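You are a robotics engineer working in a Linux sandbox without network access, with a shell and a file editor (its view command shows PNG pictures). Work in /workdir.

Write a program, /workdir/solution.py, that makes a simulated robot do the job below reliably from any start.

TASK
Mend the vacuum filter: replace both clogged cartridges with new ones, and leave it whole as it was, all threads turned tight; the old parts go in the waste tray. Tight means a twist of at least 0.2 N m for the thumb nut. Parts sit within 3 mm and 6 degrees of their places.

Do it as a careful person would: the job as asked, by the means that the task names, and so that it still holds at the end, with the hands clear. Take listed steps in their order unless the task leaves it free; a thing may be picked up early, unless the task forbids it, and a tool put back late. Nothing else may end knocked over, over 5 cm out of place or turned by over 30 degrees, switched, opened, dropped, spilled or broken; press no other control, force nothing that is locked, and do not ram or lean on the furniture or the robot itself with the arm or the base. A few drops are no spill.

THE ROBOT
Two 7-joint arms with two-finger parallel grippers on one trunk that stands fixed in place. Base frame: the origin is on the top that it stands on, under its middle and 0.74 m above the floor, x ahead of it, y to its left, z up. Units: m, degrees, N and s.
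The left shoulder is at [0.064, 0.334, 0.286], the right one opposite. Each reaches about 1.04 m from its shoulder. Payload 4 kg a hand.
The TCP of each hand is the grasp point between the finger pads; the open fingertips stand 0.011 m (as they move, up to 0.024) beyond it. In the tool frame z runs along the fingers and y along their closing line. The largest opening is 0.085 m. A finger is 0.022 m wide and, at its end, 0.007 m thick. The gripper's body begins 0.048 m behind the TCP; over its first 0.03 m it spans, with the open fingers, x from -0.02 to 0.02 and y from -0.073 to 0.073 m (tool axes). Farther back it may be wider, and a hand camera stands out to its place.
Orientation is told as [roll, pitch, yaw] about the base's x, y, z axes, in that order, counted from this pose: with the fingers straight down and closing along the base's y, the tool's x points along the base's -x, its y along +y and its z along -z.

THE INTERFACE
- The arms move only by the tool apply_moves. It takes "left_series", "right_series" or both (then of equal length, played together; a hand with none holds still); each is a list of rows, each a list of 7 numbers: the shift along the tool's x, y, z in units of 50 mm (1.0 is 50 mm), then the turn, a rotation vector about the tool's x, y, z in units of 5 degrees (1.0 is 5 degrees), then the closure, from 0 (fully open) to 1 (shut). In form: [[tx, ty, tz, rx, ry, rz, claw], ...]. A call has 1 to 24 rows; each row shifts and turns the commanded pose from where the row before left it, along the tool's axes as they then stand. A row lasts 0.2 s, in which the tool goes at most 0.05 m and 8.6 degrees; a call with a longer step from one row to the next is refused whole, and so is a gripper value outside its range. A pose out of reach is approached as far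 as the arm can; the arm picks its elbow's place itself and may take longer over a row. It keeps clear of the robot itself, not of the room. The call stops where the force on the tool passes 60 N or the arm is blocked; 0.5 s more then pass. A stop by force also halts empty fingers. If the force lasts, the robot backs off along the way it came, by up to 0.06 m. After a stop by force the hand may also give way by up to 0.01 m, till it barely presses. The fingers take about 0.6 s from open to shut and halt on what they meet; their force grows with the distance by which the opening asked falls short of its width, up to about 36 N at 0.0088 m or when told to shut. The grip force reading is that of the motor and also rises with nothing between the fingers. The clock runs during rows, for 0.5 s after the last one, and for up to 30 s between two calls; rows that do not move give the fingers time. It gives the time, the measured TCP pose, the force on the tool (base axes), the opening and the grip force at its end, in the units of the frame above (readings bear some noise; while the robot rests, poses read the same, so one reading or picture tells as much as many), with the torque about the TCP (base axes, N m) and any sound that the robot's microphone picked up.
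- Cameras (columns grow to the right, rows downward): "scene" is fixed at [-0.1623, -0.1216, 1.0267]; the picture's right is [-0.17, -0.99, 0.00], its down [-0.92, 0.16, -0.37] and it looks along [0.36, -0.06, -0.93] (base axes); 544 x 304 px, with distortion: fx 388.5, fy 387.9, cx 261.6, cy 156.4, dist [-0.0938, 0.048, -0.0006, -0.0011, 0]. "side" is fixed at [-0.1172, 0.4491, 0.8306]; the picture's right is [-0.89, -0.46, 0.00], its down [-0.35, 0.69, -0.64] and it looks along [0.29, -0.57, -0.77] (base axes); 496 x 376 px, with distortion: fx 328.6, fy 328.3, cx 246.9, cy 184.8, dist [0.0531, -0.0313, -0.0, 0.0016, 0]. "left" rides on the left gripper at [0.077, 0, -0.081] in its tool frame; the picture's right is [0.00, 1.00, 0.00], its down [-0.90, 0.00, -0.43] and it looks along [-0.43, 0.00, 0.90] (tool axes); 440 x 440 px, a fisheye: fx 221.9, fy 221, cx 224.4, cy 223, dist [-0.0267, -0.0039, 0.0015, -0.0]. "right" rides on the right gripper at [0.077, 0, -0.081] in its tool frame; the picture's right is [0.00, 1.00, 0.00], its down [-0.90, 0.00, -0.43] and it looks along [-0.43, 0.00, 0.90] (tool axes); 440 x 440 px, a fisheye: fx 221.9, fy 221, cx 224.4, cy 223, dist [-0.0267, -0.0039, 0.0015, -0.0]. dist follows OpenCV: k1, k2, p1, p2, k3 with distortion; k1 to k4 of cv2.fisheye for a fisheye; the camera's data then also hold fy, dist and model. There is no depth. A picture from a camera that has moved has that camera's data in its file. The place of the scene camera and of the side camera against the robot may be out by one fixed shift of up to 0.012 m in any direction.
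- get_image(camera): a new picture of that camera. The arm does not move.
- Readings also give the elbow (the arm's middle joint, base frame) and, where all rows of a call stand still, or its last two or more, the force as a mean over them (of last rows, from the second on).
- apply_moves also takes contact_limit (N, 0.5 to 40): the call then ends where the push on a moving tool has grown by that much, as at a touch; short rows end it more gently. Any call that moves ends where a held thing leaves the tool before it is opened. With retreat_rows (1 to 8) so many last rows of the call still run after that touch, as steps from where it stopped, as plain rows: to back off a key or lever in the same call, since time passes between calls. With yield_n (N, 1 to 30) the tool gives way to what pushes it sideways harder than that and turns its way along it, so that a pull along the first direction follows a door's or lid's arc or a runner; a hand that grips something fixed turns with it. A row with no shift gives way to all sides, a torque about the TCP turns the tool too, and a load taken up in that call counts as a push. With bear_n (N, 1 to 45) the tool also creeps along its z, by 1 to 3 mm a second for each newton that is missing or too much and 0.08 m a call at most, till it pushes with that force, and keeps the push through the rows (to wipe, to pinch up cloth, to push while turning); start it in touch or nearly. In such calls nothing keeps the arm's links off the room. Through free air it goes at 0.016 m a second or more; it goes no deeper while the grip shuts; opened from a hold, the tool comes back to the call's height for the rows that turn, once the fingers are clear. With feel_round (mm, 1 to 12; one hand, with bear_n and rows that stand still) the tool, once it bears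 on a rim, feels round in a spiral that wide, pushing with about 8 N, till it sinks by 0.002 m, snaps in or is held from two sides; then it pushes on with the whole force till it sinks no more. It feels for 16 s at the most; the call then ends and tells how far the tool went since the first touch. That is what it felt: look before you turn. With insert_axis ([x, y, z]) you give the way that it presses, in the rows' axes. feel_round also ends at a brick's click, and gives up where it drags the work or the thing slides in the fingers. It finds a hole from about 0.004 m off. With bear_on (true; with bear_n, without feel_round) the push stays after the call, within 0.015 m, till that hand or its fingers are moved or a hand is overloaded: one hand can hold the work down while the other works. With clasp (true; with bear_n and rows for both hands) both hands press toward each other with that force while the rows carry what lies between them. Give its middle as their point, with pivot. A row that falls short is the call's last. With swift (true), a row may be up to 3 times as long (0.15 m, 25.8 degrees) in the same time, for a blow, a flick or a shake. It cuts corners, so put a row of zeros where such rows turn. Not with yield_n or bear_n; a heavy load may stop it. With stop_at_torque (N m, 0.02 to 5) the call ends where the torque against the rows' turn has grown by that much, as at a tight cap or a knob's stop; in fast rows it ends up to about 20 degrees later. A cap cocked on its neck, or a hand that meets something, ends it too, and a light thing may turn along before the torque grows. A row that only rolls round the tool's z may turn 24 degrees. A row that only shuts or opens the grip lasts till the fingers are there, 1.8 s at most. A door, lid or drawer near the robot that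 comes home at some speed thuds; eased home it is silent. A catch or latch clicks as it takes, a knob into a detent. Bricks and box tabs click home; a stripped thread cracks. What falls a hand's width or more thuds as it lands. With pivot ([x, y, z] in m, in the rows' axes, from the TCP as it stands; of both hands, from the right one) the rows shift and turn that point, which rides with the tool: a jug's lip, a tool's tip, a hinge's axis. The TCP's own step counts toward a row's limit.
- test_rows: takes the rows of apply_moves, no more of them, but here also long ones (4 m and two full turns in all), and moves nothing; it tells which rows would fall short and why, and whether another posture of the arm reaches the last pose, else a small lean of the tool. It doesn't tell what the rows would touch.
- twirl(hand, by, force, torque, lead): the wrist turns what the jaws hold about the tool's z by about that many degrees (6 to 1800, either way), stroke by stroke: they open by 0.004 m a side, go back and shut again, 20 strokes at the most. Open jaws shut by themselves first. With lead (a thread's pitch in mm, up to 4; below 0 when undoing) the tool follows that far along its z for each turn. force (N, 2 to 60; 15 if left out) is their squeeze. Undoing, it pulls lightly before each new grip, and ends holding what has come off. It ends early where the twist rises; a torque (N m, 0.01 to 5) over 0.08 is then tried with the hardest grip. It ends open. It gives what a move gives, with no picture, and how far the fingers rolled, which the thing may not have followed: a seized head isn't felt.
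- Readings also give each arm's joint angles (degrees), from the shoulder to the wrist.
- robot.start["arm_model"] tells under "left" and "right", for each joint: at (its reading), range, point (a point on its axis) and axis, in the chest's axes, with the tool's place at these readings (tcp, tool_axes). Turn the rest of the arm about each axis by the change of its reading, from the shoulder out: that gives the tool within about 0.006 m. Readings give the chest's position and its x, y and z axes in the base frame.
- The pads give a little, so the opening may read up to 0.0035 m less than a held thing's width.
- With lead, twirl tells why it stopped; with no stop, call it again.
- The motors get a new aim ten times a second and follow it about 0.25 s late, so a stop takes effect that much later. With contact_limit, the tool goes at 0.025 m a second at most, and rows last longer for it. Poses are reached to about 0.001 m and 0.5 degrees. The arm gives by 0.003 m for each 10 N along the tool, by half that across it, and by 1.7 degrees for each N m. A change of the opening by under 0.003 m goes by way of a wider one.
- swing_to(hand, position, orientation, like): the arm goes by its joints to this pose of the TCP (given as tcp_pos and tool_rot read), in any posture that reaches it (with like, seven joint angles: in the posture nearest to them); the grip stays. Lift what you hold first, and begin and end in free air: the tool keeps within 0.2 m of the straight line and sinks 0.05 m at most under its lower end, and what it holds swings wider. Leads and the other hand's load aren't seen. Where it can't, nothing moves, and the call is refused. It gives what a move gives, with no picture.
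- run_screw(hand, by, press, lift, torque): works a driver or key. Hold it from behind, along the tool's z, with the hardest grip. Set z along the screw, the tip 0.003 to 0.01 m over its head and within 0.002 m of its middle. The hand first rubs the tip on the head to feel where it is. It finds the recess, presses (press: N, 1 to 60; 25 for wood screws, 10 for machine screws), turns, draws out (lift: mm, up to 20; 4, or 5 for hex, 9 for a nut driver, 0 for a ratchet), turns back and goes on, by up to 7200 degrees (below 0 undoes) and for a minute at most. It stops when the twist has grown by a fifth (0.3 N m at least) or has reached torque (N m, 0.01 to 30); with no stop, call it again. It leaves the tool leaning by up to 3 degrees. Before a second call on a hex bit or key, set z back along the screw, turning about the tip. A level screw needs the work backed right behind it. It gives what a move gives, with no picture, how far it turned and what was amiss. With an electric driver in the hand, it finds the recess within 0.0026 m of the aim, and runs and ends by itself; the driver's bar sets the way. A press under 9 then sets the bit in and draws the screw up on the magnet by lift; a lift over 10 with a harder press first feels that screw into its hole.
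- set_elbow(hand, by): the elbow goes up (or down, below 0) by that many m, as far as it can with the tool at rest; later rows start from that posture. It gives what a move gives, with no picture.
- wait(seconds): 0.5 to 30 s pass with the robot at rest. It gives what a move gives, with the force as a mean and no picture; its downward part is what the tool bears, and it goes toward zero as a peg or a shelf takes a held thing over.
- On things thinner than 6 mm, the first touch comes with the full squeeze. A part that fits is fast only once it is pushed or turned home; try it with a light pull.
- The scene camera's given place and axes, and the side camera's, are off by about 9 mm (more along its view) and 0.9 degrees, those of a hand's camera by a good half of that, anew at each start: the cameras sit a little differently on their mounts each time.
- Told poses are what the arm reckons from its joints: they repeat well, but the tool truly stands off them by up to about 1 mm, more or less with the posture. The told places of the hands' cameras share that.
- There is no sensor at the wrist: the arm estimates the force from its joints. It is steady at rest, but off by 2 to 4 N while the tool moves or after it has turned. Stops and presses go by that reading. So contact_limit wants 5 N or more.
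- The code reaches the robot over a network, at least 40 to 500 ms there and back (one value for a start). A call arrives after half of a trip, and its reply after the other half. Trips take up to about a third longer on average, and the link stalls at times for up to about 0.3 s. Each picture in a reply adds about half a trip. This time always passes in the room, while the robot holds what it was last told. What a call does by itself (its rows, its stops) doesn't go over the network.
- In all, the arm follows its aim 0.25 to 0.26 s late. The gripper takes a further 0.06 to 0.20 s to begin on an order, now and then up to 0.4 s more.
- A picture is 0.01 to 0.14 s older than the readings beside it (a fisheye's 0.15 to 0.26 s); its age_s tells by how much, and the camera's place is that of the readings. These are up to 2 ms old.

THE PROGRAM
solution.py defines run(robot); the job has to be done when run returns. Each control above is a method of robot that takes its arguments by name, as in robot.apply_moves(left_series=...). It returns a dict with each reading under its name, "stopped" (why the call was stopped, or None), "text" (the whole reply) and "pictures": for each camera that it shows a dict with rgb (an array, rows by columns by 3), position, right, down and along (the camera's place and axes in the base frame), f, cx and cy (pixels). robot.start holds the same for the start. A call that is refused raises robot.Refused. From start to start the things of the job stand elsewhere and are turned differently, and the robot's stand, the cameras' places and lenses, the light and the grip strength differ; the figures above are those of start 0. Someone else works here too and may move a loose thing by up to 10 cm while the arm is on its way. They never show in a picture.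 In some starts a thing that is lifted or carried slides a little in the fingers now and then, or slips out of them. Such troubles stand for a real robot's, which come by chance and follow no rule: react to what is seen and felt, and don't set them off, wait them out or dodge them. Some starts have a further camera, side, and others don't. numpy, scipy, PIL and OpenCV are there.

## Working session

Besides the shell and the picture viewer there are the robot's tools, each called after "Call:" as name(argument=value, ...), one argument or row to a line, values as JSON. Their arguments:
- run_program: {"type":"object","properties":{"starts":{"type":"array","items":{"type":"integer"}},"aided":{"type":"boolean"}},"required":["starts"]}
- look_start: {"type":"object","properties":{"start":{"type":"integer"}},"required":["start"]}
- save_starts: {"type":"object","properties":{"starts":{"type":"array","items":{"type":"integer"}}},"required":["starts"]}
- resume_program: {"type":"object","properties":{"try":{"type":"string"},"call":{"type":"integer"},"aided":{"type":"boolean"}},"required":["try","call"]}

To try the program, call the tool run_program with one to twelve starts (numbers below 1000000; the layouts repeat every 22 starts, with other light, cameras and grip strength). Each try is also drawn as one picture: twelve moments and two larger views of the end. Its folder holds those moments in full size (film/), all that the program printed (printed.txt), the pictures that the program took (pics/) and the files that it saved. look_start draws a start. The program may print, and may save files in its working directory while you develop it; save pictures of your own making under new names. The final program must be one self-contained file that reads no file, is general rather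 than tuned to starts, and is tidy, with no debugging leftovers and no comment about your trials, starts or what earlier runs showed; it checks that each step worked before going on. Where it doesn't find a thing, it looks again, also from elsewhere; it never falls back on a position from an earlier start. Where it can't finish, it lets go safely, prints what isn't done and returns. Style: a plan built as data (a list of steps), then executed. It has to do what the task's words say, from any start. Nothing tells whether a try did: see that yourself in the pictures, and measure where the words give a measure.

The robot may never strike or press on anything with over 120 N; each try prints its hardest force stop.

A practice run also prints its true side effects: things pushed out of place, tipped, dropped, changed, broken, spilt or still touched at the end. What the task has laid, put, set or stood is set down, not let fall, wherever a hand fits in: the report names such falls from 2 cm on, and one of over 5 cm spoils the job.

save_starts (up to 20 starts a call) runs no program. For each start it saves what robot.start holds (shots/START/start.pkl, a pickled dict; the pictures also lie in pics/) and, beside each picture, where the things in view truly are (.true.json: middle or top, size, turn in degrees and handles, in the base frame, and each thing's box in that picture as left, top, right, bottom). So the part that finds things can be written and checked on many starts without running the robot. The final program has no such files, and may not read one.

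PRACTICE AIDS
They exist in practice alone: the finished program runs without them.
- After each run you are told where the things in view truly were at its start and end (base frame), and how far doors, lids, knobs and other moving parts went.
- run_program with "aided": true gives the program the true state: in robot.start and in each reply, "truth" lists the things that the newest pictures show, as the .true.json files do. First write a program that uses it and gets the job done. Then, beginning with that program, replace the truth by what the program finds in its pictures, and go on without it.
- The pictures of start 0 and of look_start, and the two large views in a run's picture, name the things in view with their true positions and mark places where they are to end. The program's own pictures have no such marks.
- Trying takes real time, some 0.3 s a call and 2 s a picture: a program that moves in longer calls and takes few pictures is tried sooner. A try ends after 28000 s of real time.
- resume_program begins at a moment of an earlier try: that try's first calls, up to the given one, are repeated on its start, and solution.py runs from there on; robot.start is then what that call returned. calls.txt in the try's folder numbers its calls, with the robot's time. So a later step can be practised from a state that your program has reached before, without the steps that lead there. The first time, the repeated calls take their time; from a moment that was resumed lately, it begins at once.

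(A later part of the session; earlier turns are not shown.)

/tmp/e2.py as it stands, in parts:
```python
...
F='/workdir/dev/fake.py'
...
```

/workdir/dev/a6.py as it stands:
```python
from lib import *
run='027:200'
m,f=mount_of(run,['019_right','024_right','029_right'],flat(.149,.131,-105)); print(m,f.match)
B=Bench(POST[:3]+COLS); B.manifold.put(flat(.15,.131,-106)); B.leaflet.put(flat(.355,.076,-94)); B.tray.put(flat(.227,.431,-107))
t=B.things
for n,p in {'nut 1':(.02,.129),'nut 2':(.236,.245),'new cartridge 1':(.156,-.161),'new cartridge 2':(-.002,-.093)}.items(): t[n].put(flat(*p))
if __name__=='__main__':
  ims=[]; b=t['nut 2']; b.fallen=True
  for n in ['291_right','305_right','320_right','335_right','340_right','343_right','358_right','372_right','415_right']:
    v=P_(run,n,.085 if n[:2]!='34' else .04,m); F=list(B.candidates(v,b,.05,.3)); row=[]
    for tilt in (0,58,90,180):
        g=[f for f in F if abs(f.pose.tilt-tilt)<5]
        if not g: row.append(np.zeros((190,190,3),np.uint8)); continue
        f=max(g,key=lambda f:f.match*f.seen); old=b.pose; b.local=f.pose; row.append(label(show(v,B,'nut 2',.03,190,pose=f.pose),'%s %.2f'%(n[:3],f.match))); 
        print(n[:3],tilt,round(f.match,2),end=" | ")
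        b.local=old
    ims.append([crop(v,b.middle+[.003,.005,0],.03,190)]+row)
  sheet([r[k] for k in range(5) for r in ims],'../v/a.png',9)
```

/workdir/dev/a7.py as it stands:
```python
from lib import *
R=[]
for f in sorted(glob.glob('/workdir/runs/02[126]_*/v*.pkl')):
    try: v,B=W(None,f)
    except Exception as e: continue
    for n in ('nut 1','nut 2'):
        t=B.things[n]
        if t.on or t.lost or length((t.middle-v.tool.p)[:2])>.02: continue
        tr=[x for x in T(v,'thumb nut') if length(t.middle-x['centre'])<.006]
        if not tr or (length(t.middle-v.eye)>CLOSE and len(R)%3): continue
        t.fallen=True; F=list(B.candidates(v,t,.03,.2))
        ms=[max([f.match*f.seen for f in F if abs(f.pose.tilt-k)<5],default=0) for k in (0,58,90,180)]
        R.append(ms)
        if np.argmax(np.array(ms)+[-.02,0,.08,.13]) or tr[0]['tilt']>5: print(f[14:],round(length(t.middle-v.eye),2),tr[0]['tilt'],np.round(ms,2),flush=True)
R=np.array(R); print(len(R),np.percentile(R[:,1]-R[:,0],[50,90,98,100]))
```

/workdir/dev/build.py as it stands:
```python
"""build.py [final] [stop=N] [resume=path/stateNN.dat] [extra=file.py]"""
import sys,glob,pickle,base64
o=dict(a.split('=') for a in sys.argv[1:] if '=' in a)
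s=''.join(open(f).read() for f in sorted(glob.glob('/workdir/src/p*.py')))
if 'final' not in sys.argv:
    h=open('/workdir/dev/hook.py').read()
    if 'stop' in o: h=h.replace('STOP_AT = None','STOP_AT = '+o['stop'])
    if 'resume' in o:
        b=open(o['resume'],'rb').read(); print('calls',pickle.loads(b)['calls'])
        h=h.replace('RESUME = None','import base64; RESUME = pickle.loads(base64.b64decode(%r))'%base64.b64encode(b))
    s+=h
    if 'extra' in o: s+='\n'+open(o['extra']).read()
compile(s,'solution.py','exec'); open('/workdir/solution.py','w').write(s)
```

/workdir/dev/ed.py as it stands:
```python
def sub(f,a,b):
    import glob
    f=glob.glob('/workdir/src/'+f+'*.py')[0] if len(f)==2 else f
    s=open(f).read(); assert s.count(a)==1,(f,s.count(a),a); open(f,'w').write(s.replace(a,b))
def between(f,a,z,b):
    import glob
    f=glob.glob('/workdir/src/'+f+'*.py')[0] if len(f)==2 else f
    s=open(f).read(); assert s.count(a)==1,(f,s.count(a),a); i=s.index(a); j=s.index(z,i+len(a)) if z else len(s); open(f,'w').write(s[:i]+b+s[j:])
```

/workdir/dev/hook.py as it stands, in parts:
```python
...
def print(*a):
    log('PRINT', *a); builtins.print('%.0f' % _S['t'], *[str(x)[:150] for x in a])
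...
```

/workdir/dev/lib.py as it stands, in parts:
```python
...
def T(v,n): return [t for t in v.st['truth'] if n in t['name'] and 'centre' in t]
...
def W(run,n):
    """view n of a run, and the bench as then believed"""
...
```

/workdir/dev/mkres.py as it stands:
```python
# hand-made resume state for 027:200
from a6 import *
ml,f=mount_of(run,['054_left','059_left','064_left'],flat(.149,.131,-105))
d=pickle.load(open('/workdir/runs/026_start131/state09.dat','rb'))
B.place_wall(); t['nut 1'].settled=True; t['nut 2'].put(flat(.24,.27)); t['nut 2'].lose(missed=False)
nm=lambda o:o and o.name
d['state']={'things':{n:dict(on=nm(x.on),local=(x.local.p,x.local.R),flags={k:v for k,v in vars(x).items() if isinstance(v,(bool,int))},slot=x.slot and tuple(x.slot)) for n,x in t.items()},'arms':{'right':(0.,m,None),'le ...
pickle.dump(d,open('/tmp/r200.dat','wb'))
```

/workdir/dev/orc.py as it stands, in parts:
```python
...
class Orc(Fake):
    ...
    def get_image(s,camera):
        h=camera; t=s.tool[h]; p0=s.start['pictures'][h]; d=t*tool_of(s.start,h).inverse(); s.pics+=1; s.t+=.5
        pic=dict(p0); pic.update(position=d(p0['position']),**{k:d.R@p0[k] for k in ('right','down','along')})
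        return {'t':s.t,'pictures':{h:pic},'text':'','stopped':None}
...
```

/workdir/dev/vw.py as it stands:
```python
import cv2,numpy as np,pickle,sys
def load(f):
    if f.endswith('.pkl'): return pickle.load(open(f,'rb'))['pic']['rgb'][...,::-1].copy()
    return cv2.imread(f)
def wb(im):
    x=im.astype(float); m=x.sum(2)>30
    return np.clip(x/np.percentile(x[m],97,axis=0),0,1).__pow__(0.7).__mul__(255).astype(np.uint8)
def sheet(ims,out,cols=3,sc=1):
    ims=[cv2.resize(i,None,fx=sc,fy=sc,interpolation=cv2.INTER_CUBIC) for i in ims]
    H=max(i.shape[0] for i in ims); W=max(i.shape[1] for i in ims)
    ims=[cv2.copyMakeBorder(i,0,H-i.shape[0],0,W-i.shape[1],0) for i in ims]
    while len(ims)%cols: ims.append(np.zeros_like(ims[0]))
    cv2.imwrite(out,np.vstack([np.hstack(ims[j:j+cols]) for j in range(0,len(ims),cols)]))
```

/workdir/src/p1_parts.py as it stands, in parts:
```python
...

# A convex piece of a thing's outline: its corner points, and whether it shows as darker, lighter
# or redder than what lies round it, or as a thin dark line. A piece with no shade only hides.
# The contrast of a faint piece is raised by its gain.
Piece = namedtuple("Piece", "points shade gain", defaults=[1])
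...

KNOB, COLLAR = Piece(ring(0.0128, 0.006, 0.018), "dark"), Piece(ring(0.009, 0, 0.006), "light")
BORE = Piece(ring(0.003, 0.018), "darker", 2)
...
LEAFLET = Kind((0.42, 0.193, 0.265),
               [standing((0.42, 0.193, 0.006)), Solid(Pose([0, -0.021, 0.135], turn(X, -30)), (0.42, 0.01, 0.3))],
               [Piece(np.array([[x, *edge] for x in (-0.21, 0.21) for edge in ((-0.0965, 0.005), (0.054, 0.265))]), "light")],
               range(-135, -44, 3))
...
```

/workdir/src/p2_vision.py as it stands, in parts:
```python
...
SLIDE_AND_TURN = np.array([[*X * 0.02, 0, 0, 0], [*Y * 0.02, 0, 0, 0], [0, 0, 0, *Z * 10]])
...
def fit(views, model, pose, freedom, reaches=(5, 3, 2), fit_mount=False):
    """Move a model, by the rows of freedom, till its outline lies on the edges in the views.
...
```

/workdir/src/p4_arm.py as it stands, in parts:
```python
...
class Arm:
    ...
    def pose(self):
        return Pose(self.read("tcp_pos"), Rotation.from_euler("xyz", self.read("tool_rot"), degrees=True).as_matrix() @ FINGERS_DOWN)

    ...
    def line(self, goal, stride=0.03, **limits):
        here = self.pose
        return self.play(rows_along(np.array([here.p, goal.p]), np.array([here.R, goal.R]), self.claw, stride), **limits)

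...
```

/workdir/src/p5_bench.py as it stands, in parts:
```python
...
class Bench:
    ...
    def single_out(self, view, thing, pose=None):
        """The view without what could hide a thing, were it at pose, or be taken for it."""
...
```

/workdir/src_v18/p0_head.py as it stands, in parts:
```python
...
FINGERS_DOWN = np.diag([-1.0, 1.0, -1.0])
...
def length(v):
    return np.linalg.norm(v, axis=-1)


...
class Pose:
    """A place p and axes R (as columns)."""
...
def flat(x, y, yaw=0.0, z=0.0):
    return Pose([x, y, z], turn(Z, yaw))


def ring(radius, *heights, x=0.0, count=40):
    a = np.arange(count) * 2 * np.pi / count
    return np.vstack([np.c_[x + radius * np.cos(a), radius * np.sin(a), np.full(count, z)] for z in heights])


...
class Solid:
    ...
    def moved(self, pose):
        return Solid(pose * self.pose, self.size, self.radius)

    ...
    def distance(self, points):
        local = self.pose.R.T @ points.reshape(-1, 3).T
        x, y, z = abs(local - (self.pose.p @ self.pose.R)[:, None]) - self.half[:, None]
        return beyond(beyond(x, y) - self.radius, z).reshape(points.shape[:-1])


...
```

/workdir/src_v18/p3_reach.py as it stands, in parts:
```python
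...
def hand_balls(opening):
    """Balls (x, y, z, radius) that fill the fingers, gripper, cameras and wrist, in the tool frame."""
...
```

View /workdir/v/a.png

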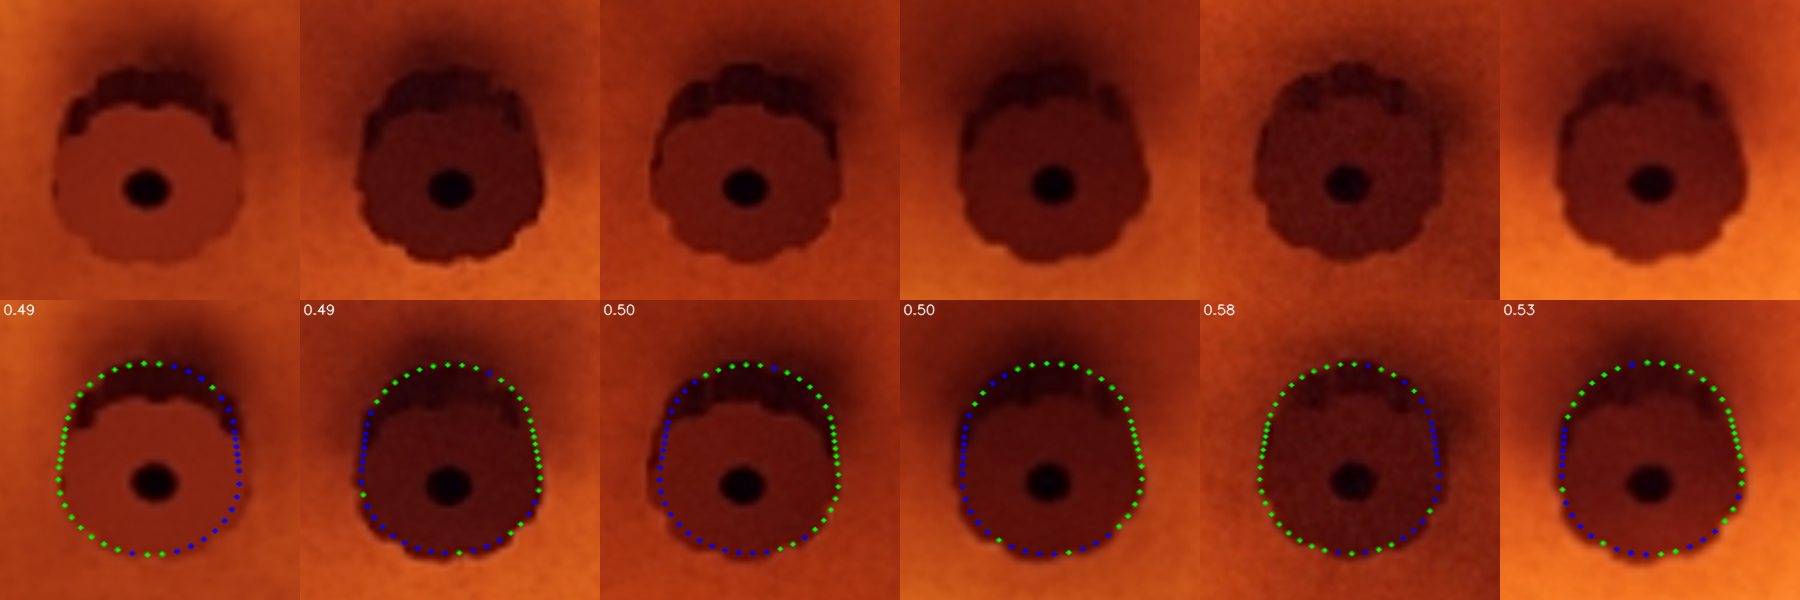

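```bash
cd /workdir/dev; cat > a9.py <<'E'
from lib import *
K=lambda r:Piece(ring(r,.006,.018),'dark')
Ms={'k128':[K(.0128)],'k131':[K(.0131)],'k134':[K(.0134)],'b131':[BORE,K(.0131)],'b131g3':[BORE._replace(gain=3),K(.0131)]}
R=[]
for f in sorted(glob.glob('/workdir/runs/02[26]_*/v*.pkl')):
    v,B=W(None,f)
    if not v.calibrated: continue
    for n in ('nut 1','nut 2'):
        t=B.things[n]
        if t.lost or not (t.on is None or t.on is B.manifold): continue
        d=length(t.middle-v.eye); tr=[x for x in T(v,'thumb nut') if length(t.middle-x['centre'])<.003 and x['tilt']<3]
        if not tr or d>.5: continue
        sv=B.single_out(v,t); F=[fit([sv],m,t.pose,SLIDE_AND_TURN) for m in Ms.values()]
        if F[0].seen>.9: R.append((bool(t.on),d,[x.match for x in F],[length((x.pose.p-tr[0]['centre'])[:2])*1e3 for x in F]))
for on in (0,1):
  for lo,hi in ((0,.2),(.2,.3),(.3,.4),(.4,.5)):
    S=[r for r in R if r[0]==on and lo<r[1]<=hi]
    if not S: continue
    M=np.array([r[2] for r in S]); D=np.array([r[3] for r in S])
    print(on,hi,len(M),*['%s %s %.2f'%(k,np.percentile(M[:,i],[0,5,50]).round(2),D[:,i].mean()) for i,k in enumerate(Ms)])
E
timeout 570 python3 a9.py
```

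```text
0 0.2 115 k128 [0.42 0.48 0.7 ] 0.96 k131 [0.48 0.6  0.9 ] 0.95 k134 [0.57 0.75 0.94] 1.00 b131 [0.66 0.76 0.92] 1.02 b131g3 [0.66 0.76 0.92] 1.02
0 0.3 370 k128 [0.38 0.75 0.96] 1.23 k131 [0.35 0.85 1.  ] 1.23 k134 [0.36 0.85 1.  ] 1.25 b131 [0.37 0.87 0.99] 1.28 b131g3 [0.38 0.87 0.99] 1.29
0 0.4 260 k128 [0.   0.92 1.  ] 1.61 k131 [0.   0.93 1.  ] 1.62 k134 [0.   0.94 1.  ] 1.68 b131 [0.06 0.87 1.  ] 1.67 b131g3 [0.08 0.87 1.  ] 1.66
0 0.5 107 k128 [0.12 0.95 1.  ] 2.11 k131 [0.08 0.96 1.  ] 2.03 k134 [0.06 0.94 1.  ] 2.06 b131 [0.04 0.51 0.96] 2.43 b131g3 [0.1  0.5  0.96] 2.47
1 0.2 138 k128 [0.52 0.58 0.76] 0.81 k131 [0.6  0.67 0.87] 0.82 k134 [0.64 0.7  0.87] 0.84 b131 [0.68 0.75 0.91] 0.85 b131g3 [0.68 0.75 0.91] 0.85
1 0.3 24 k128 [0.84 0.9  0.95] 2.09 k131 [0.87 0.91 0.97] 2.12 k134 [0.89 0.93 0.97] 2.13 b131 [0.8  0.81 0.97] 2.22 b131g3 [0.8  0.81 0.97] 2.22
1 0.4 47 k128 [0.69 0.81 0.95] 1.76 k131 [0.76 0.82 0.96] 1.75 k134 [0.73 0.8  0.96] 1.76 b131 [0.54 0.6  0.91] 1.69 b131g3 [0.53 0.6  0.91] 1.69
1 0.5 8 k128 [0.98 0.99 1.  ] 1.69 k131 [0.97 0.98 1.  ] 1.72 k134 [0.95 0.96 1.  ] 1.78 b131 [0.81 0.84 0.93] 1.70 b131g3 [0.81 0.84 0.93] 1.70
```

```bash
cd /workdir/dev; python3 - <<'E'
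from ed import *
sub('p1','ring(0.0128, 0.006','ring(0.0134, 0.006')
sub('p1','''# A convex piece of a thing's outline: its corner points, and whether it shows as darker, lighter
# or redder than what lies round it, or as a thin dark line. A piece with no shade only hides.
# The contrast of a faint piece is raised by its gain.''','''# A convex piece of a thing's outline: its corner points, and whether it shows as dark, light or red
# against what lies round it, as a darker spot on a dark piece, or as a thin dark line. A piece with
# no shade only hides. The contrast of a faint piece is raised by its gain.''')
E
timeout 500 python3 a7.py;  python3 a6.py; python3 mkres.py; python3 build.py resume=/tmp/r200.dat stop=10
```

```text
105 [-0.3908 -0.3238 -0.2925 -0.2041]
[-0.0043  0.0048 -0.0095 -0.2846  0.1424  0.0464] 0.9568997591969679
291 0 0.46 | 291 58 0.52 | 291 90 1.0 | 305 0 0.6 | 305 58 0.48 | 305 90 1.0 | 305 180 0.5 | 320 0 0.51 | 320 58 0.57 | 320 90 1.0 | 320 180 0.5 | 335 0 0.94 | 335 58 0.76 | 335 90 0.77 | 340 0 0.72 | 340 58 0.9 | 340 90 0.49 | 343 0 0.51 | 343 58 0.89 | 343 90 0.36 | 343 180 0.36 | 358 0 0.53 | 358 58 0.49 | 358 90 0.99 | 358 180 0.41 | 372 0 0.54 | 372 58 0.52 | 372 90 1.0 | 372 180 0.55 | 415 0 0.56 | 415 58 0.5 | 415 90 0.98 | 415 180 0.45 | [-0.0043  0.0048 -0.0095 -0.2846  0.1424  0.0464] 0.9568997591969679
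calls 129
```

Call:
resume_program(
  try="027_start200",
  call=382,
  aided=true,
)

```text
start 200: the program ran to its end; ended at 1009 s after 78 calls; force stops 0; side effects: none; picture: runs/029_start200/film.png
truly, at the start (base frame, m): filter manifold middle [0.149, 0.131, 0.058], turned -105.0 degrees; new cartridge middle [-0.002, -0.093, 0.028], turned -91.0 degrees; filter bowl middle [0.159, 0.172, 0.064], turned -105.0 degrees; new cartridge middle [0.156, -0.161, 0.028], turned -88.0 degrees; filter bowl middle [0.138, 0.091, 0.064], turned -105.0 degrees; filter yoke middle [0.149, 0.131, 0.104], turned -105.0 degrees; thumb nut middle [0.173, 0.222, 0.119], turned -105.0 degrees; thumb nut middle [0.125, 0.041, 0.119], turned -105.0 degrees; clogged cartridge middle [0.159, 0.172, 0.063], turned -105.0 degrees; clogged cartridge middle [0.138, 0.091, 0.063], turned -105.0 degrees; waste tray top [0.227, 0.43, 0.004], turned -107.0 degrees; leaflet middle [0.355, 0.076, 0.133], turned -94.0 degrees; door lever middle [0.464, 0.861, 0.281], turned to -0.0 degrees (shut 0.0, open 40.0); waste tray middle [0.227, 0.43, 0.015], turned -107.0 degrees
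truly, at the end (base frame, m): filter manifold middle [0.15, 0.131, 0.058], turned -106.0 degrees; new cartridge middle [-0.002, -0.093, 0.028], turned -91.0 degrees; filter bowl middle [0.161, 0.171, 0.064], turned -106.0 degrees; new cartridge middle [0.156, -0.161, 0.028], turned -88.0 degrees; filter bowl middle [0.138, 0.09, 0.064], turned -106.0 degrees; filter yoke middle [0.149, 0.131, 0.104], turned -106.0 degrees; thumb nut middle [0.403, -0.226, 0.009], turned 110.0 degrees; thumb nut middle [0.02, 0.129, 0.009], turned -166.0 degrees; clogged cartridge middle [0.161, 0.171, 0.063], turned -106.0 degrees; clogged cartridge middle [0.138, 0.09, 0.063], turned -106.0 degrees; waste tray top [0.227, 0.431, 0.004], turned -107.0 degrees; leaflet middle [0.361, 0.075, 0.133], turned -95.0 degrees; brown mailer left inner wall middle [-0.019, -0.807, 0.002], turned to 0.0 degrees (shut 90.0, open 0.0); brown mailer left wall top middle [-0.019, -0.834, 0.002], turned to -0.0 degrees (shut 90.0, open 0.0); brown mailer left outer wall middle [-0.019, -0.862, 0.002], turned to -0.0 degrees (shut 90.0, open 0.0); brown mailer left back ear middle [0.056, -0.868, 0.002], turned to 0.0 degrees (shut 90.0, open 0.0)
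truly, parts that move: door lever turns from 0 (shut) to 40 (open) degrees: -0 at the start, -0 to -0 on the way, -0 at the end; brown mailer left inner wall turns from 90 (shut) to 0 (open) degrees: 0 at the start, 0 to 0 on the way, 0 at the end; brown mailer left outer wall turns from 90 (shut) to 0 (open) degrees: -0 at the start, -0 to -0 on the way, -0 at the end; brown mailer left wall top turns from 90 (shut) to 0 (open) degrees: -0 at the start, -0 to -0 on the way, -0 at the end; brown mailer left back ear turns from 90 (shut) to 0 (open) degrees: 0 at the start, 0 to 0 on the way, 0 at the end
```

```bash
cd /workdir/dev; cat lg.py; python3 lg.py 029:200 0 2000 | grep -v "measure [^nl]\|measure new\|wait\|get_image" | cut -c1-190
```

```text
"""lg.py run t0 t1 [regex]"""
import sys,re,glob
f=glob.glob('/workdir/runs/'+sys.argv[1].replace(':','_start')+'/log.txt')[0]; t0,t1=map(float,sys.argv[2:4]); rx=sys.argv[4] if len(sys.argv)>4 else ''
for l in open(f):
    try: t=float(l[:7])
    except ValueError: print(l.rstrip()); continue
    if not t0<=t<=t1 or 'get_image' in l or ('wait sec' in l and 'wait' not in rx) or not re.search(rx,l): continue
    l=re.sub(r'apply_moves (l|r)\w+_series=(\d+) rows \[[^\]]*, ([\d.]+)\]',r'\1\2 c\3',l)
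    l=re.sub(r'stopped in row (\d+) \(\w+ hand\): the force on the tool changed[^"]*',r'TOUCH\1',l)
    l=l.replace('contact_limit=6.0','CL').replace(', ',' ').replace(' 0.',' .').replace('[0.','[.').replace('-0.','-.').replace('tilt 0 ','').replace(' yaw .0','').replace('cartridge','c')
    print(re.sub(' +',' ',l).strip()[:260])
.0 STEP 9 unscrew the second thumb nut calls 0
858.1 #1 swing_to hand=right position=[.18433314164920994 .13364439661875271 .34] orientation=[.0 .0 -45.00000000000001] like=[75.0 23.2956350417207 .0 70.86663654674851 -6.3611093629270335e
859.3 VIEW 1 right
859.3 measure leaflet match .90 seen .66 d 1.9 at [.3562 .0775 .1325] ERR [ 1.2 1.5 -.5] yaw .2 ttilt 0
859.3 measure nut 1 match 1.00 seen 1.00 d 1.5 at [.0212 .1299 .009 ] ERR [ 1.2 .9 -. ] ttilt 0
859.3 DETECT nut 2 True at [.2375 .2469 .0135] tilt 90 ERR [.5 .9 .5] ttilt 90
864.5 #4 r2 c0.66 -> [.1842 .1338 .3401] [.2 .1 -45.0] [4.0 -.7 .6] [.05 .47 .14] .0291 cpu 3.4
866.7 #5 swing_to hand=right position=[.21596733342380897 .20189460623877936 .27902129520745966] orientation=[.11250686807940195 8.775702684777382 -27.751094391818203] like=[68.8194676912782
869.2 #6 swing_to hand=right position=[.24737431390742792 .24630734023603168 .2] orientation=[.0 20.000000000000004 -3.4220184101278592] like=[62.799485399789084 51.91379995117354 .0 48.0779
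870.4 VIEW 2 right
870.4 measure leaflet match .84 seen .33 d 1.8 at [.3567 .0764 .1325] ERR [ 1.7 .4 -.5] yaw .2 ttilt 0
870.4 measure nut 1 match .98 seen 1.00 d 1.8 at [.0218 .1295 .009 ] ERR [1.8 .5 . ] ttilt 0
870.4 measure nut 2 match .85 seen 1.00 d .9 at [.2383 .2464 .0135] tilt 90 ERR [1.3 .4 .5] ttilt 90
870.4 measure nut 2 match .85 seen 1.00 d .9 at [.2383 .2464 .0135] tilt 90 ERR [1.3 .4 .5] ttilt 90
872.5 #9 r5 c0.66 -> [.249 .2451 .072] [-.2 19.9 -3.6] [2.9 -4.5 -.4] [.41 .35 -.06] .0291
873.4 #10 r1 c0.66 -> [.2485 .2451 .0722] [-.2 19.8 -3.6] [2.1 -4.3 -1.9] [.39 .35 -.1] .0291
874.3 #11 r1 c0.66 -> [.2477 .2458 .072] [.0 20.2 -3.5] [.4 -4.1 -1.6] [.41 .11 -.1] .0291
875.5 VIEW 3 right
875.5 measure leaflet match 1.00 seen .17 d 2.4 at [.3574 .0758 .1325] ERR [ 2.4 -.2 -.5] yaw .2 ttilt 0
875.5 measure nut 1 match .88 seen 1.00 d 2.2 at [.0221 .1296 .009 ] ERR [2.1 .6 . ] ttilt 0
875.5 measure nut 2 match .89 seen 1.00 d .3 at [.2381 .2466 .0135] tilt 90 ERR [1.1 .6 .5] ttilt 90
875.5 measure nut 2 match .89 seen 1.00 d .3 at [.2381 .2466 .0135] tilt 90 ERR [1.1 .6 .5] ttilt 90
875.5 DETECT nut 2 True at [.2381 .2466 .0135] tilt 90 ERR [1.1 .6 .5] ttilt 90
880.2 #14 r11 c0.66 CL -> [.247 .2466 .031] [.1 19.7 -3.5] [-.5 .8 1.7] [.03 -.03 .08] .0291 cpu 1.5
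881.0 #15 r1 c0.66 -> [.249 .2455 .0294] [.0 19.9 -3.5] [1.3 1.8 1.6] [-.06 .23 .2] .0291
881.9 #16 r1 c0.66 -> [.2489 .2456 .0289] [.0 19.9 -3.5] [.7 2.3 1.6] [-.16 .11 .24] .0291
882.8 #17 r1 c0.66 -> [.2476 .2451 .0282] [.1 20.2 -4.0] [1.7 3.8 .9] [-.35 .24 .14] .0291
883.7 #18 r1 c0.66 -> [.2485 .246 .0298] [.2 20.3 -4.0] [.2 2.0 .8] [-.18 -.06 .01] .0291
885.2 #19 r2 c1.0 -> [.2483 .246 .0297] [.2 20.3 -3.5] [.1 1.7 -.3] [-.21 .06 .04] .0179
888.3 #20 r12 c1.0 -> [.2483 .2462 .2005] [-.1 20.4 -3.6] [1.7 2.1 .8] [-.13 .17 .01] .0179
892.6 #21 swing_to hand=right position=[.22256582414634357 .2606650484177305 .20036423092035727] orientation=[-.07284590946261263 20.399985645367504 -59.03426325823378] like=[66.343697081984
897.2 #22 swing_to hand=right position=[.24279684995011114 .19306140392637106 .20022428406695508] orientation=[-.0448566069508098 20.400001142252197 -114.46821629421298] like=[71.97336249281
901.7 #23 swing_to hand=right position=[.21932405757426307 .07631588309951624 .2000901860294932] orientation=[-.018037402267966216 20.400024953624026 -163.41556029461674] like=[81.5375976673
904.4 #24 swing_to hand=right position=[.18627661630036058 -.044734303926073644 .2] orientation=[.0 20.4000535576275 161.43485723582552] like=[85.72223408886906 11.608625714392957 .0 119.794
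905.6 VIEW 4 right
905.6 measure leaflet match .96 seen .53 d 5.3 at [.3603 .0757 .1325] ERR [-.7 .7 -.5] yaw .3 ttilt 0
907.7 #27 r5 c1.0 -> [.1863 -.0445 .0995] [-.2 20.6 161.4] [3.8 5.0 1.9] [-.8 .11 -.22] .0179
910.8 #28 r12 c1.0 CL -> [.1864 -.0442 .0399] [-.3 20.6 161.3] [-1.9 .7 -.3] [-.12 -.44 .0] .0179
913.1 #29 r24 c1.0 CL -> [.187 -.0437 .0309] [-.3 20.6 161.4] [.1 2.0 1.7] [-.12 .09 -.13] .0179 ["TOUCH8"]
914.4 #30 r21 c1.0 CL -> [.1869 -.0436 .0309] [-.3 20.6 161.3] [-.9 1.0 1.5] [-.17 -.02 -.07] .0179 ["TOUCH3"]
915.7 #31 r2 c0.66 -> [.1869 -.0436 .0309] [-.3 20.6 161.4] [-.7 .5 1.3] [-.15 .02 -.05] .0294
917.0 #32 r3 c0.66 -> [.1861 -.044 .0979] [-.5 20.5 161.3] [-1.8 -.6 -1.7] [-.09 -.28 -.06] .0294
918.2 VIEW 5 right
918.2 measure nut 2 match .74 seen 1.00 d .7 at [ .1972 -.0463 .0135] tilt 90 ERR [.2 .7 .5] ttilt 90
918.2 DETECT nut 2 True at [ .1972 -.0463 .0135] tilt 90 ERR [.2 .7 .5] ttilt 90
931.8 #35 r4 c0.66 -> [.186 -.0445 .1999] [-.4 20.5 161.3] [1.8 -1.5 .4] [.08 .37 .01] .0294 cpu 11.8
933.7 #36 swing_to hand=right position=[.21201187000339655 -.17949430313903247 .22340260233974754] orientation=[-.3453960539748194 20.351143718589814 150.09613389529278] like=[74.10513716973
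936.3 #37 swing_to hand=right position=[.2767656918567867 -.296192743208072 .25083472477385416] orientation=[-.2819978526005596 19.489322956533297 117.12455324861389] like=[36.61620150784642
938.8 #38 swing_to hand=right position=[.2681722375555679 -.4308466431831399 .2782083586072811] orientation=[-.21617261638953425 17.54737652637499 88.39187197369591] like=[-2.060618675473061
941.4 #39 swing_to hand=right position=[.18745728858189642 -.5387570587124492 .30611112231275683] orientation=[-.14473288475064583 14.18416943080363 66.15900274767827] like=[-41.481315416994
944.0 #40 swing_to hand=right position=[.059276588167608266 -.5723446539189011 .3350760734496559] orientation=[-.08012778893905786 8.951049920619672 52.26583388411734] like=[-82.100408686391
947.3 #41 swing_to hand=right position=[-.0024133439600949325 -.684530791084395 .37] orientation=[.0 .0 80.00000000000001] like=[-100.0 6.351779374641363 .0 88.12556932263698 1.3996496814889
948.8 #42 l2 c0.42 -> [-.0024 .6845 .3698] [-.2 .1 -79.7] [-.3 -3.7 -1.6] [.67 -.11 -.04] .0493
950.5 #43 swing_to hand=left position=[.06660300955145061 .569359928917834 .3904985844244881] orientation=[-.16730258898962108 -.2781161627656885 -89.78880028951338] like=[-88.23999720394812
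952.8 #44 swing_to hand=left position=[.19352261864275716 .539583742655375 .36018679886695854] orientation=[-.13259416991779513 -2.104183774808346 -112.97745367778829] like=[-57.776880896132
955.0 #45 swing_to hand=left position=[.2672105802851131 .4359002585774455 .3334571104835843] orientation=[-.10145565333032852 -5.4577759195895865 -127.65816323327392] like=[-29.744154726738
956.3 #46 swing_to hand=left position=[.2797283805447655 .3845562056256635 .3230271824352781] orientation=[-.08838423710762024 -7.288418833435254 -131.30805078759735] like=[-18.8046367933481
957.6 #47 swing_to hand=left position=[.2822914305509301 .3316436342168812 .31305572662523196] orientation=[-.07509006523460911 -9.336100103403512 -133.61315276051553] like=[-8.3449783950348
959.0 #48 swing_to hand=left position=[.2760245567726819 .27891048049329314 .3035901924350979] orientation=[-.06352209934223786 -11.567569430223223 -134.6558289202944] like=[1.58388400296177
960.5 #49 swing_to hand=left position=[.25181097408902126 .1976187323544899 .28947530711690367] orientation=[-.04399355040244042 -15.44608089799257 -134.01759390526306] like=[16.386709717152
962.4 #50 swing_to hand=left position=[.16925277888994272 .09118575290979763 .2551513663724225] orientation=[-.013140531801895578 -23.087935805258486 -125.19408447872463] like=[37.9396324873
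964.5 #51 swing_to hand=left position=[.20251638528641794 -.029848823261581614 .20000000000000004] orientation=[.0 -29.99999999999998 -107.89910345527045] like=[48.21480158781834 9.995354630
965.9 VIEW 6 left
965.9 measure leaflet match .96 seen .32 d 4.9 at [.3598 .0756 .1325] ERR [-1.2 .6 -.5] yaw .2 ttilt 0
965.9 measure nut 2 match 1.00 seen 1.00 d .6 at [ .1966 -.0464 .0135] tilt 90 ERR [-.4 .6 .5] ttilt 90
965.9 measure nut 2 match 1.00 seen 1.00 d .6 at [ .1966 -.0464 .0135] tilt 90 ERR [-.4 .6 .5] ttilt 90
968.2 #54 l5 c0.42 -> [.2016 -.0301 .0719] [.0 -30.2 -108.1] [-3.1 -3.0 -2.6] [.19 -.56 .31] .0493
969.4 VIEW 7 left
969.4 measure leaflet match .98 seen .16 d 6.6 at [.3611 .0734 .1325] ERR [ .1 -1.6 -.5] yaw .2 ttilt 0
969.4 measure nut 2 match .92 seen 1.00 d 1.1 at [ .1976 -.046 .0135] tilt 90 ERR [.6 1. .5] ttilt 90
969.4 measure nut 2 match .92 seen 1.00 d 1.1 at [ .1976 -.046 .0135] tilt 90 ERR [.6 1. .5] ttilt 90
969.4 DETECT nut 2 True at [ .1976 -.046 .0135] tilt 90 ERR [.6 1. .5] ttilt 90
972.3 #57 l1 c0.42 -> [.2017 -.0302 .0722] [.1 -30.1 -108.2] [-3.0 -3.5 -2.7] [.22 -.45 .22] .0493 cpu 1.7
973.2 #58 l1 c0.42 -> [.2029 -.0301 .0722] [-.5 -30.0 -107.4] [-2.8 -4.3 -2.4] [.35 -.38 .17] .0493
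974.1 #59 l1 c0.42 -> [.2025 -.0298 .0719] [.0 -30.1 -107.7] [-2.3 -4.4 -1.2] [.56 -.39 .34] .0493
977.0 #60 l11 c0.42 CL -> [.2027 -.0298 .0298] [.0 -30.1 -107.7] [1.5 -.6 -.7] [-.21 .06 -.17] .0493
978.5 #61 l2 c1.0 -> [.2025 -.0296 .0301] [.1 -30.1 -107.7] [1.3 -1.1 .0] [-.1 .07 -.16] .0253
981.6 #62 l12 c1.0 -> [.2029 -.0292 .2001] [.0 -30.2 -107.7] [.4 -.1 -2.3] [-.08 .15 -.38] .025
983.9 #63 swing_to hand=left position=[.15101762787194167 -.07535703452771769 .32007991274469955] orientation=[.0028495623412458583 -28.561004544219667 -119.76402135479441] like=[59.30766964
986.8 #64 swing_to hand=left position=[.20981695883330503 -.09839233164728718 .32002676113316847] orientation=[.0259376867141604 10.979407470370298 -155.8761384017287] like=[78.0351119382207
988.9 #65 swing_to hand=left position=[.3065065349987406 -.1362282385429512 .31504174702161875] orientation=[.007487697934531767 33.75152048771403 -169.02303015957528] like=[81.1607014658354
990.3 #66 swing_to hand=left position=[.3380461799870965 -.16058161863992737 .2767010386131787] orientation=[.05613902416904427 42.13348105602944 -173.54181858638975] like=[82.06433963408801
991.9 #67 swing_to hand=left position=[.3654060460682466 -.18961459882108242 .23815586707468173] orientation=[.06487002140639606 50.63551165264065 -178.0525800292485] like=[82.85089516660035
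993.5 #68 swing_to hand=left position=[.38759452420774493 -.22322633740100167 .20000000000000004] orientation=[.0 59.431675988656366 177.3] like=[83.53121290712834 47.73003946454096 .0 84.52
994.7 VIEW 8 left
996.9 #71 l6 c1.0 -> [.3871 -.2244 .0966] [.2 59.6 177.2] [-2.1 -.5 -1.2] [.06 -.25 -.08] .025
1000.2 #72 l13 c1.0 CL -> [.3872 -.2239 .0361] [.1 59.6 177.1] [.9 .5 .2] [-.06 .05 -.21] .025
1003.0 #73 l24 c1.0 CL -> [.3871 -.2245 .0279] [.4 60.1 177.5] [-.4 -.8 -.2] [.0 -.13 .2] .025 ["TOUCH10"]
1004.5 #74 l22 c1.0 CL -> [.3866 -.2243 .0281] [.0 59.7 177.1] [.2 .6 .9] [-.09 -.08 -.12] .025 ["TOUCH4"]
1005.9 #75 l2 c0.42 -> [.3866 -.2243 .028] [-.1 59.7 177.1] [.7 .1 -.2] [-.11 -.05 -.16] .0486
1007.2 #76 l3 c0.42 -> [.3869 -.2234 .0878] [-.1 59.6 177.1] [.1 .9 1.7] [-.14 .26 -.31] .0486
1008.4 VIEW 9 left
1008.4 measure nut 2 match .95 seen 1.00 d .6 at [ .4026 -.2249 .0091] ERR [-.4 1.1 .1] ttilt 0
1008.4 DETECT nut 2 True at [ .4028 -.2249 .009 ] ERR [-.2 1.1 . ] ttilt 0
```

View /workdir/runs/029_start200/film.png

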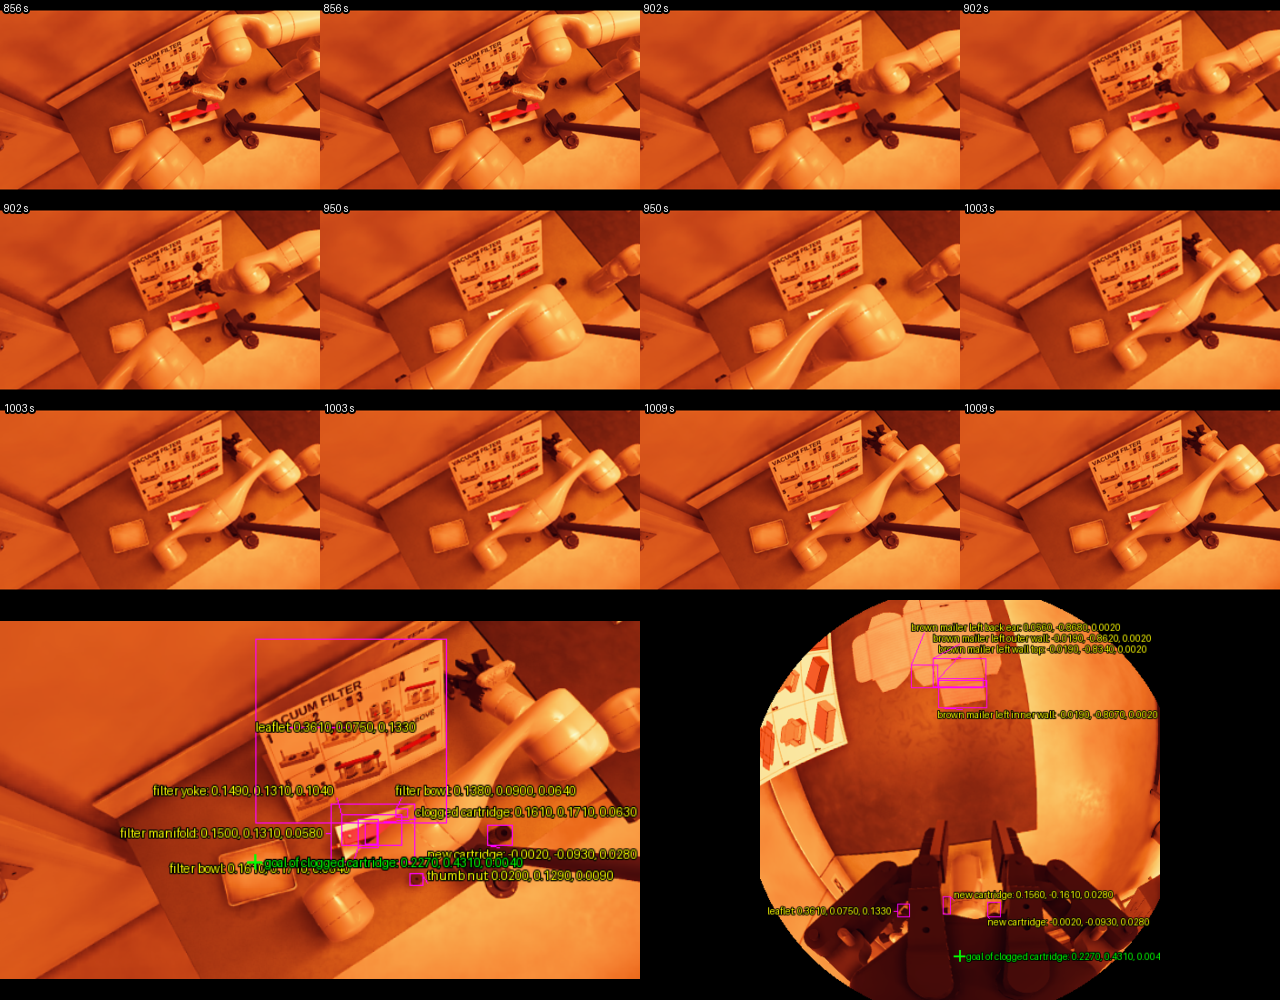

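```bash
cd /workdir; sed -i "s/    print(re.sub(' +'/    l=re.sub(r'position=.*?->','->',l)\n    print(re.sub(' +'/" dev/lg.py; grep -n "885.2\|875.5" runs/029_start200/calls.txt; cat > solution.py <<'E'
def run(robot):
    for c in ('side','scene','right'):
        r=robot.get_image(camera=c)
    print([(t['centre'],t['yaw']) for t in r['truth'] if t['name']=='leaflet'])
E
```

```text
394:394 875.5 s wait
401:401 885.2 s apply_moves
```

Call:
resume_program(
  try="029_start200",
  call=401,
  aided=true,
)

```text
start 200: the program ran to its end; ended at 886 s after 3 calls; force stops 0; side effects: twin nut is still touched; twin leaflet is still touched; picture: runs/030_start200/film.png
truly, at the start (base frame, m): filter manifold middle [0.149, 0.131, 0.058], turned -105.0 degrees; new cartridge middle [-0.002, -0.093, 0.028], turned -91.0 degrees; filter bowl middle [0.159, 0.172, 0.064], turned -105.0 degrees; new cartridge middle [0.156, -0.161, 0.028], turned -88.0 degrees; filter bowl middle [0.138, 0.091, 0.064], turned -105.0 degrees; filter yoke middle [0.149, 0.131, 0.104], turned -105.0 degrees; thumb nut middle [0.173, 0.222, 0.119], turned -105.0 degrees; thumb nut middle [0.125, 0.041, 0.119], turned -105.0 degrees; clogged cartridge middle [0.159, 0.172, 0.063], turned -105.0 degrees; clogged cartridge middle [0.138, 0.091, 0.063], turned -105.0 degrees; waste tray top [0.227, 0.43, 0.004], turned -107.0 degrees; leaflet middle [0.355, 0.076, 0.133], turned -94.0 degrees; door lever middle [0.464, 0.861, 0.281], turned to -0.0 degrees (shut 0.0, open 40.0); waste tray middle [0.227, 0.43, 0.015], turned -107.0 degrees
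truly, at the end (base frame, m): filter manifold middle [0.15, 0.131, 0.058], turned -106.0 degrees; new cartridge middle [-0.002, -0.093, 0.028], turned -91.0 degrees; filter bowl middle [0.161, 0.171, 0.064], turned -106.0 degrees; new cartridge middle [0.156, -0.161, 0.028], turned -88.0 degrees; filter bowl middle [0.138, 0.09, 0.064], turned -106.0 degrees; filter yoke middle [0.149, 0.131, 0.104], turned -106.0 degrees; thumb nut middle [0.237, 0.247, 0.013], turned -3.0 degrees; thumb nut middle [0.02, 0.129, 0.009], turned -166.0 degrees; clogged cartridge middle [0.161, 0.171, 0.063], turned -106.0 degrees; clogged cartridge middle [0.138, 0.09, 0.063], turned -106.0 degrees; waste tray top [0.227, 0.431, 0.004], turned -107.0 degrees; waste tray middle [0.227, 0.431, 0.015], turned -107.0 degrees; leaflet middle [0.361, 0.075, 0.133], turned -95.0 degrees
truly, parts that move: door lever turns from 0 (shut) to 40 (open) degrees: -0 at the start, -0 to -0 on the way, -0 at the end
[([0.361, 0.075, 0.133], -95.0)]
```

```bash
cd /workdir/dev; ls ../runs/030_start200/pics/*.png; cat > b1.py <<'E'
from lib import *
import json
tool=Pose([.2483,.246,.0297],Rotation.from_euler('xyz',[.2,20.3,-3.5],degrees=True).as_matrix()@FINGERS_DOWN)
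lf=flat(.361,.075,-95); b=hand_balls(.018); c=tool(b[:,:3])
print(np.c_[b,[LEAFLET.body[1].moved(lf).distance(c)-b[:,3]][0]][[3,4,5,14,15,16,17,18,19]])
ims=[]
for f in sorted(glob.glob('../runs/030_start200/pics/*s*e.png'))[-2:]:
    d=json.load(open(f[:-4]+'.json')); im=cv2.imread(f); C=np.array([d['right'],d['down'],d['along']]); q=(tool([0,0,-.1])-d['position'])@C.T; u=q[:2]/q[2]*d['f']+[d['cx'],d['cy']]
    M=np.array([[4,0,400-4*u[0]],[0,4,400-4*u[1]]]); ims.append(cv2.warpAffine(im,M,(800,800),flags=cv2.INTER_CUBIC))
sheet(ims,'../v/a.png',2)
E
python3 b1.py
```

```text
../runs/030_start200/pics/451_side.png
../runs/030_start200/pics/452_scene.png
../runs/030_start200/pics/453_right.png
[[ 0.      0.021  -0.012   0.015   0.0218]
 [ 0.      0.027  -0.03    0.02    0.02  ]
 [ 0.      0.0381 -0.063   0.024   0.0218]
 [ 0.      0.     -0.085   0.038   0.0106]
 [ 0.      0.     -0.125   0.042   0.0134]
 [ 0.      0.     -0.165   0.044   0.0181]
 [ 0.      0.     -0.205   0.042   0.0268]
 [ 0.      0.     -0.245   0.042   0.0336]
 [ 0.      0.     -0.3     0.058   0.0269]]
```

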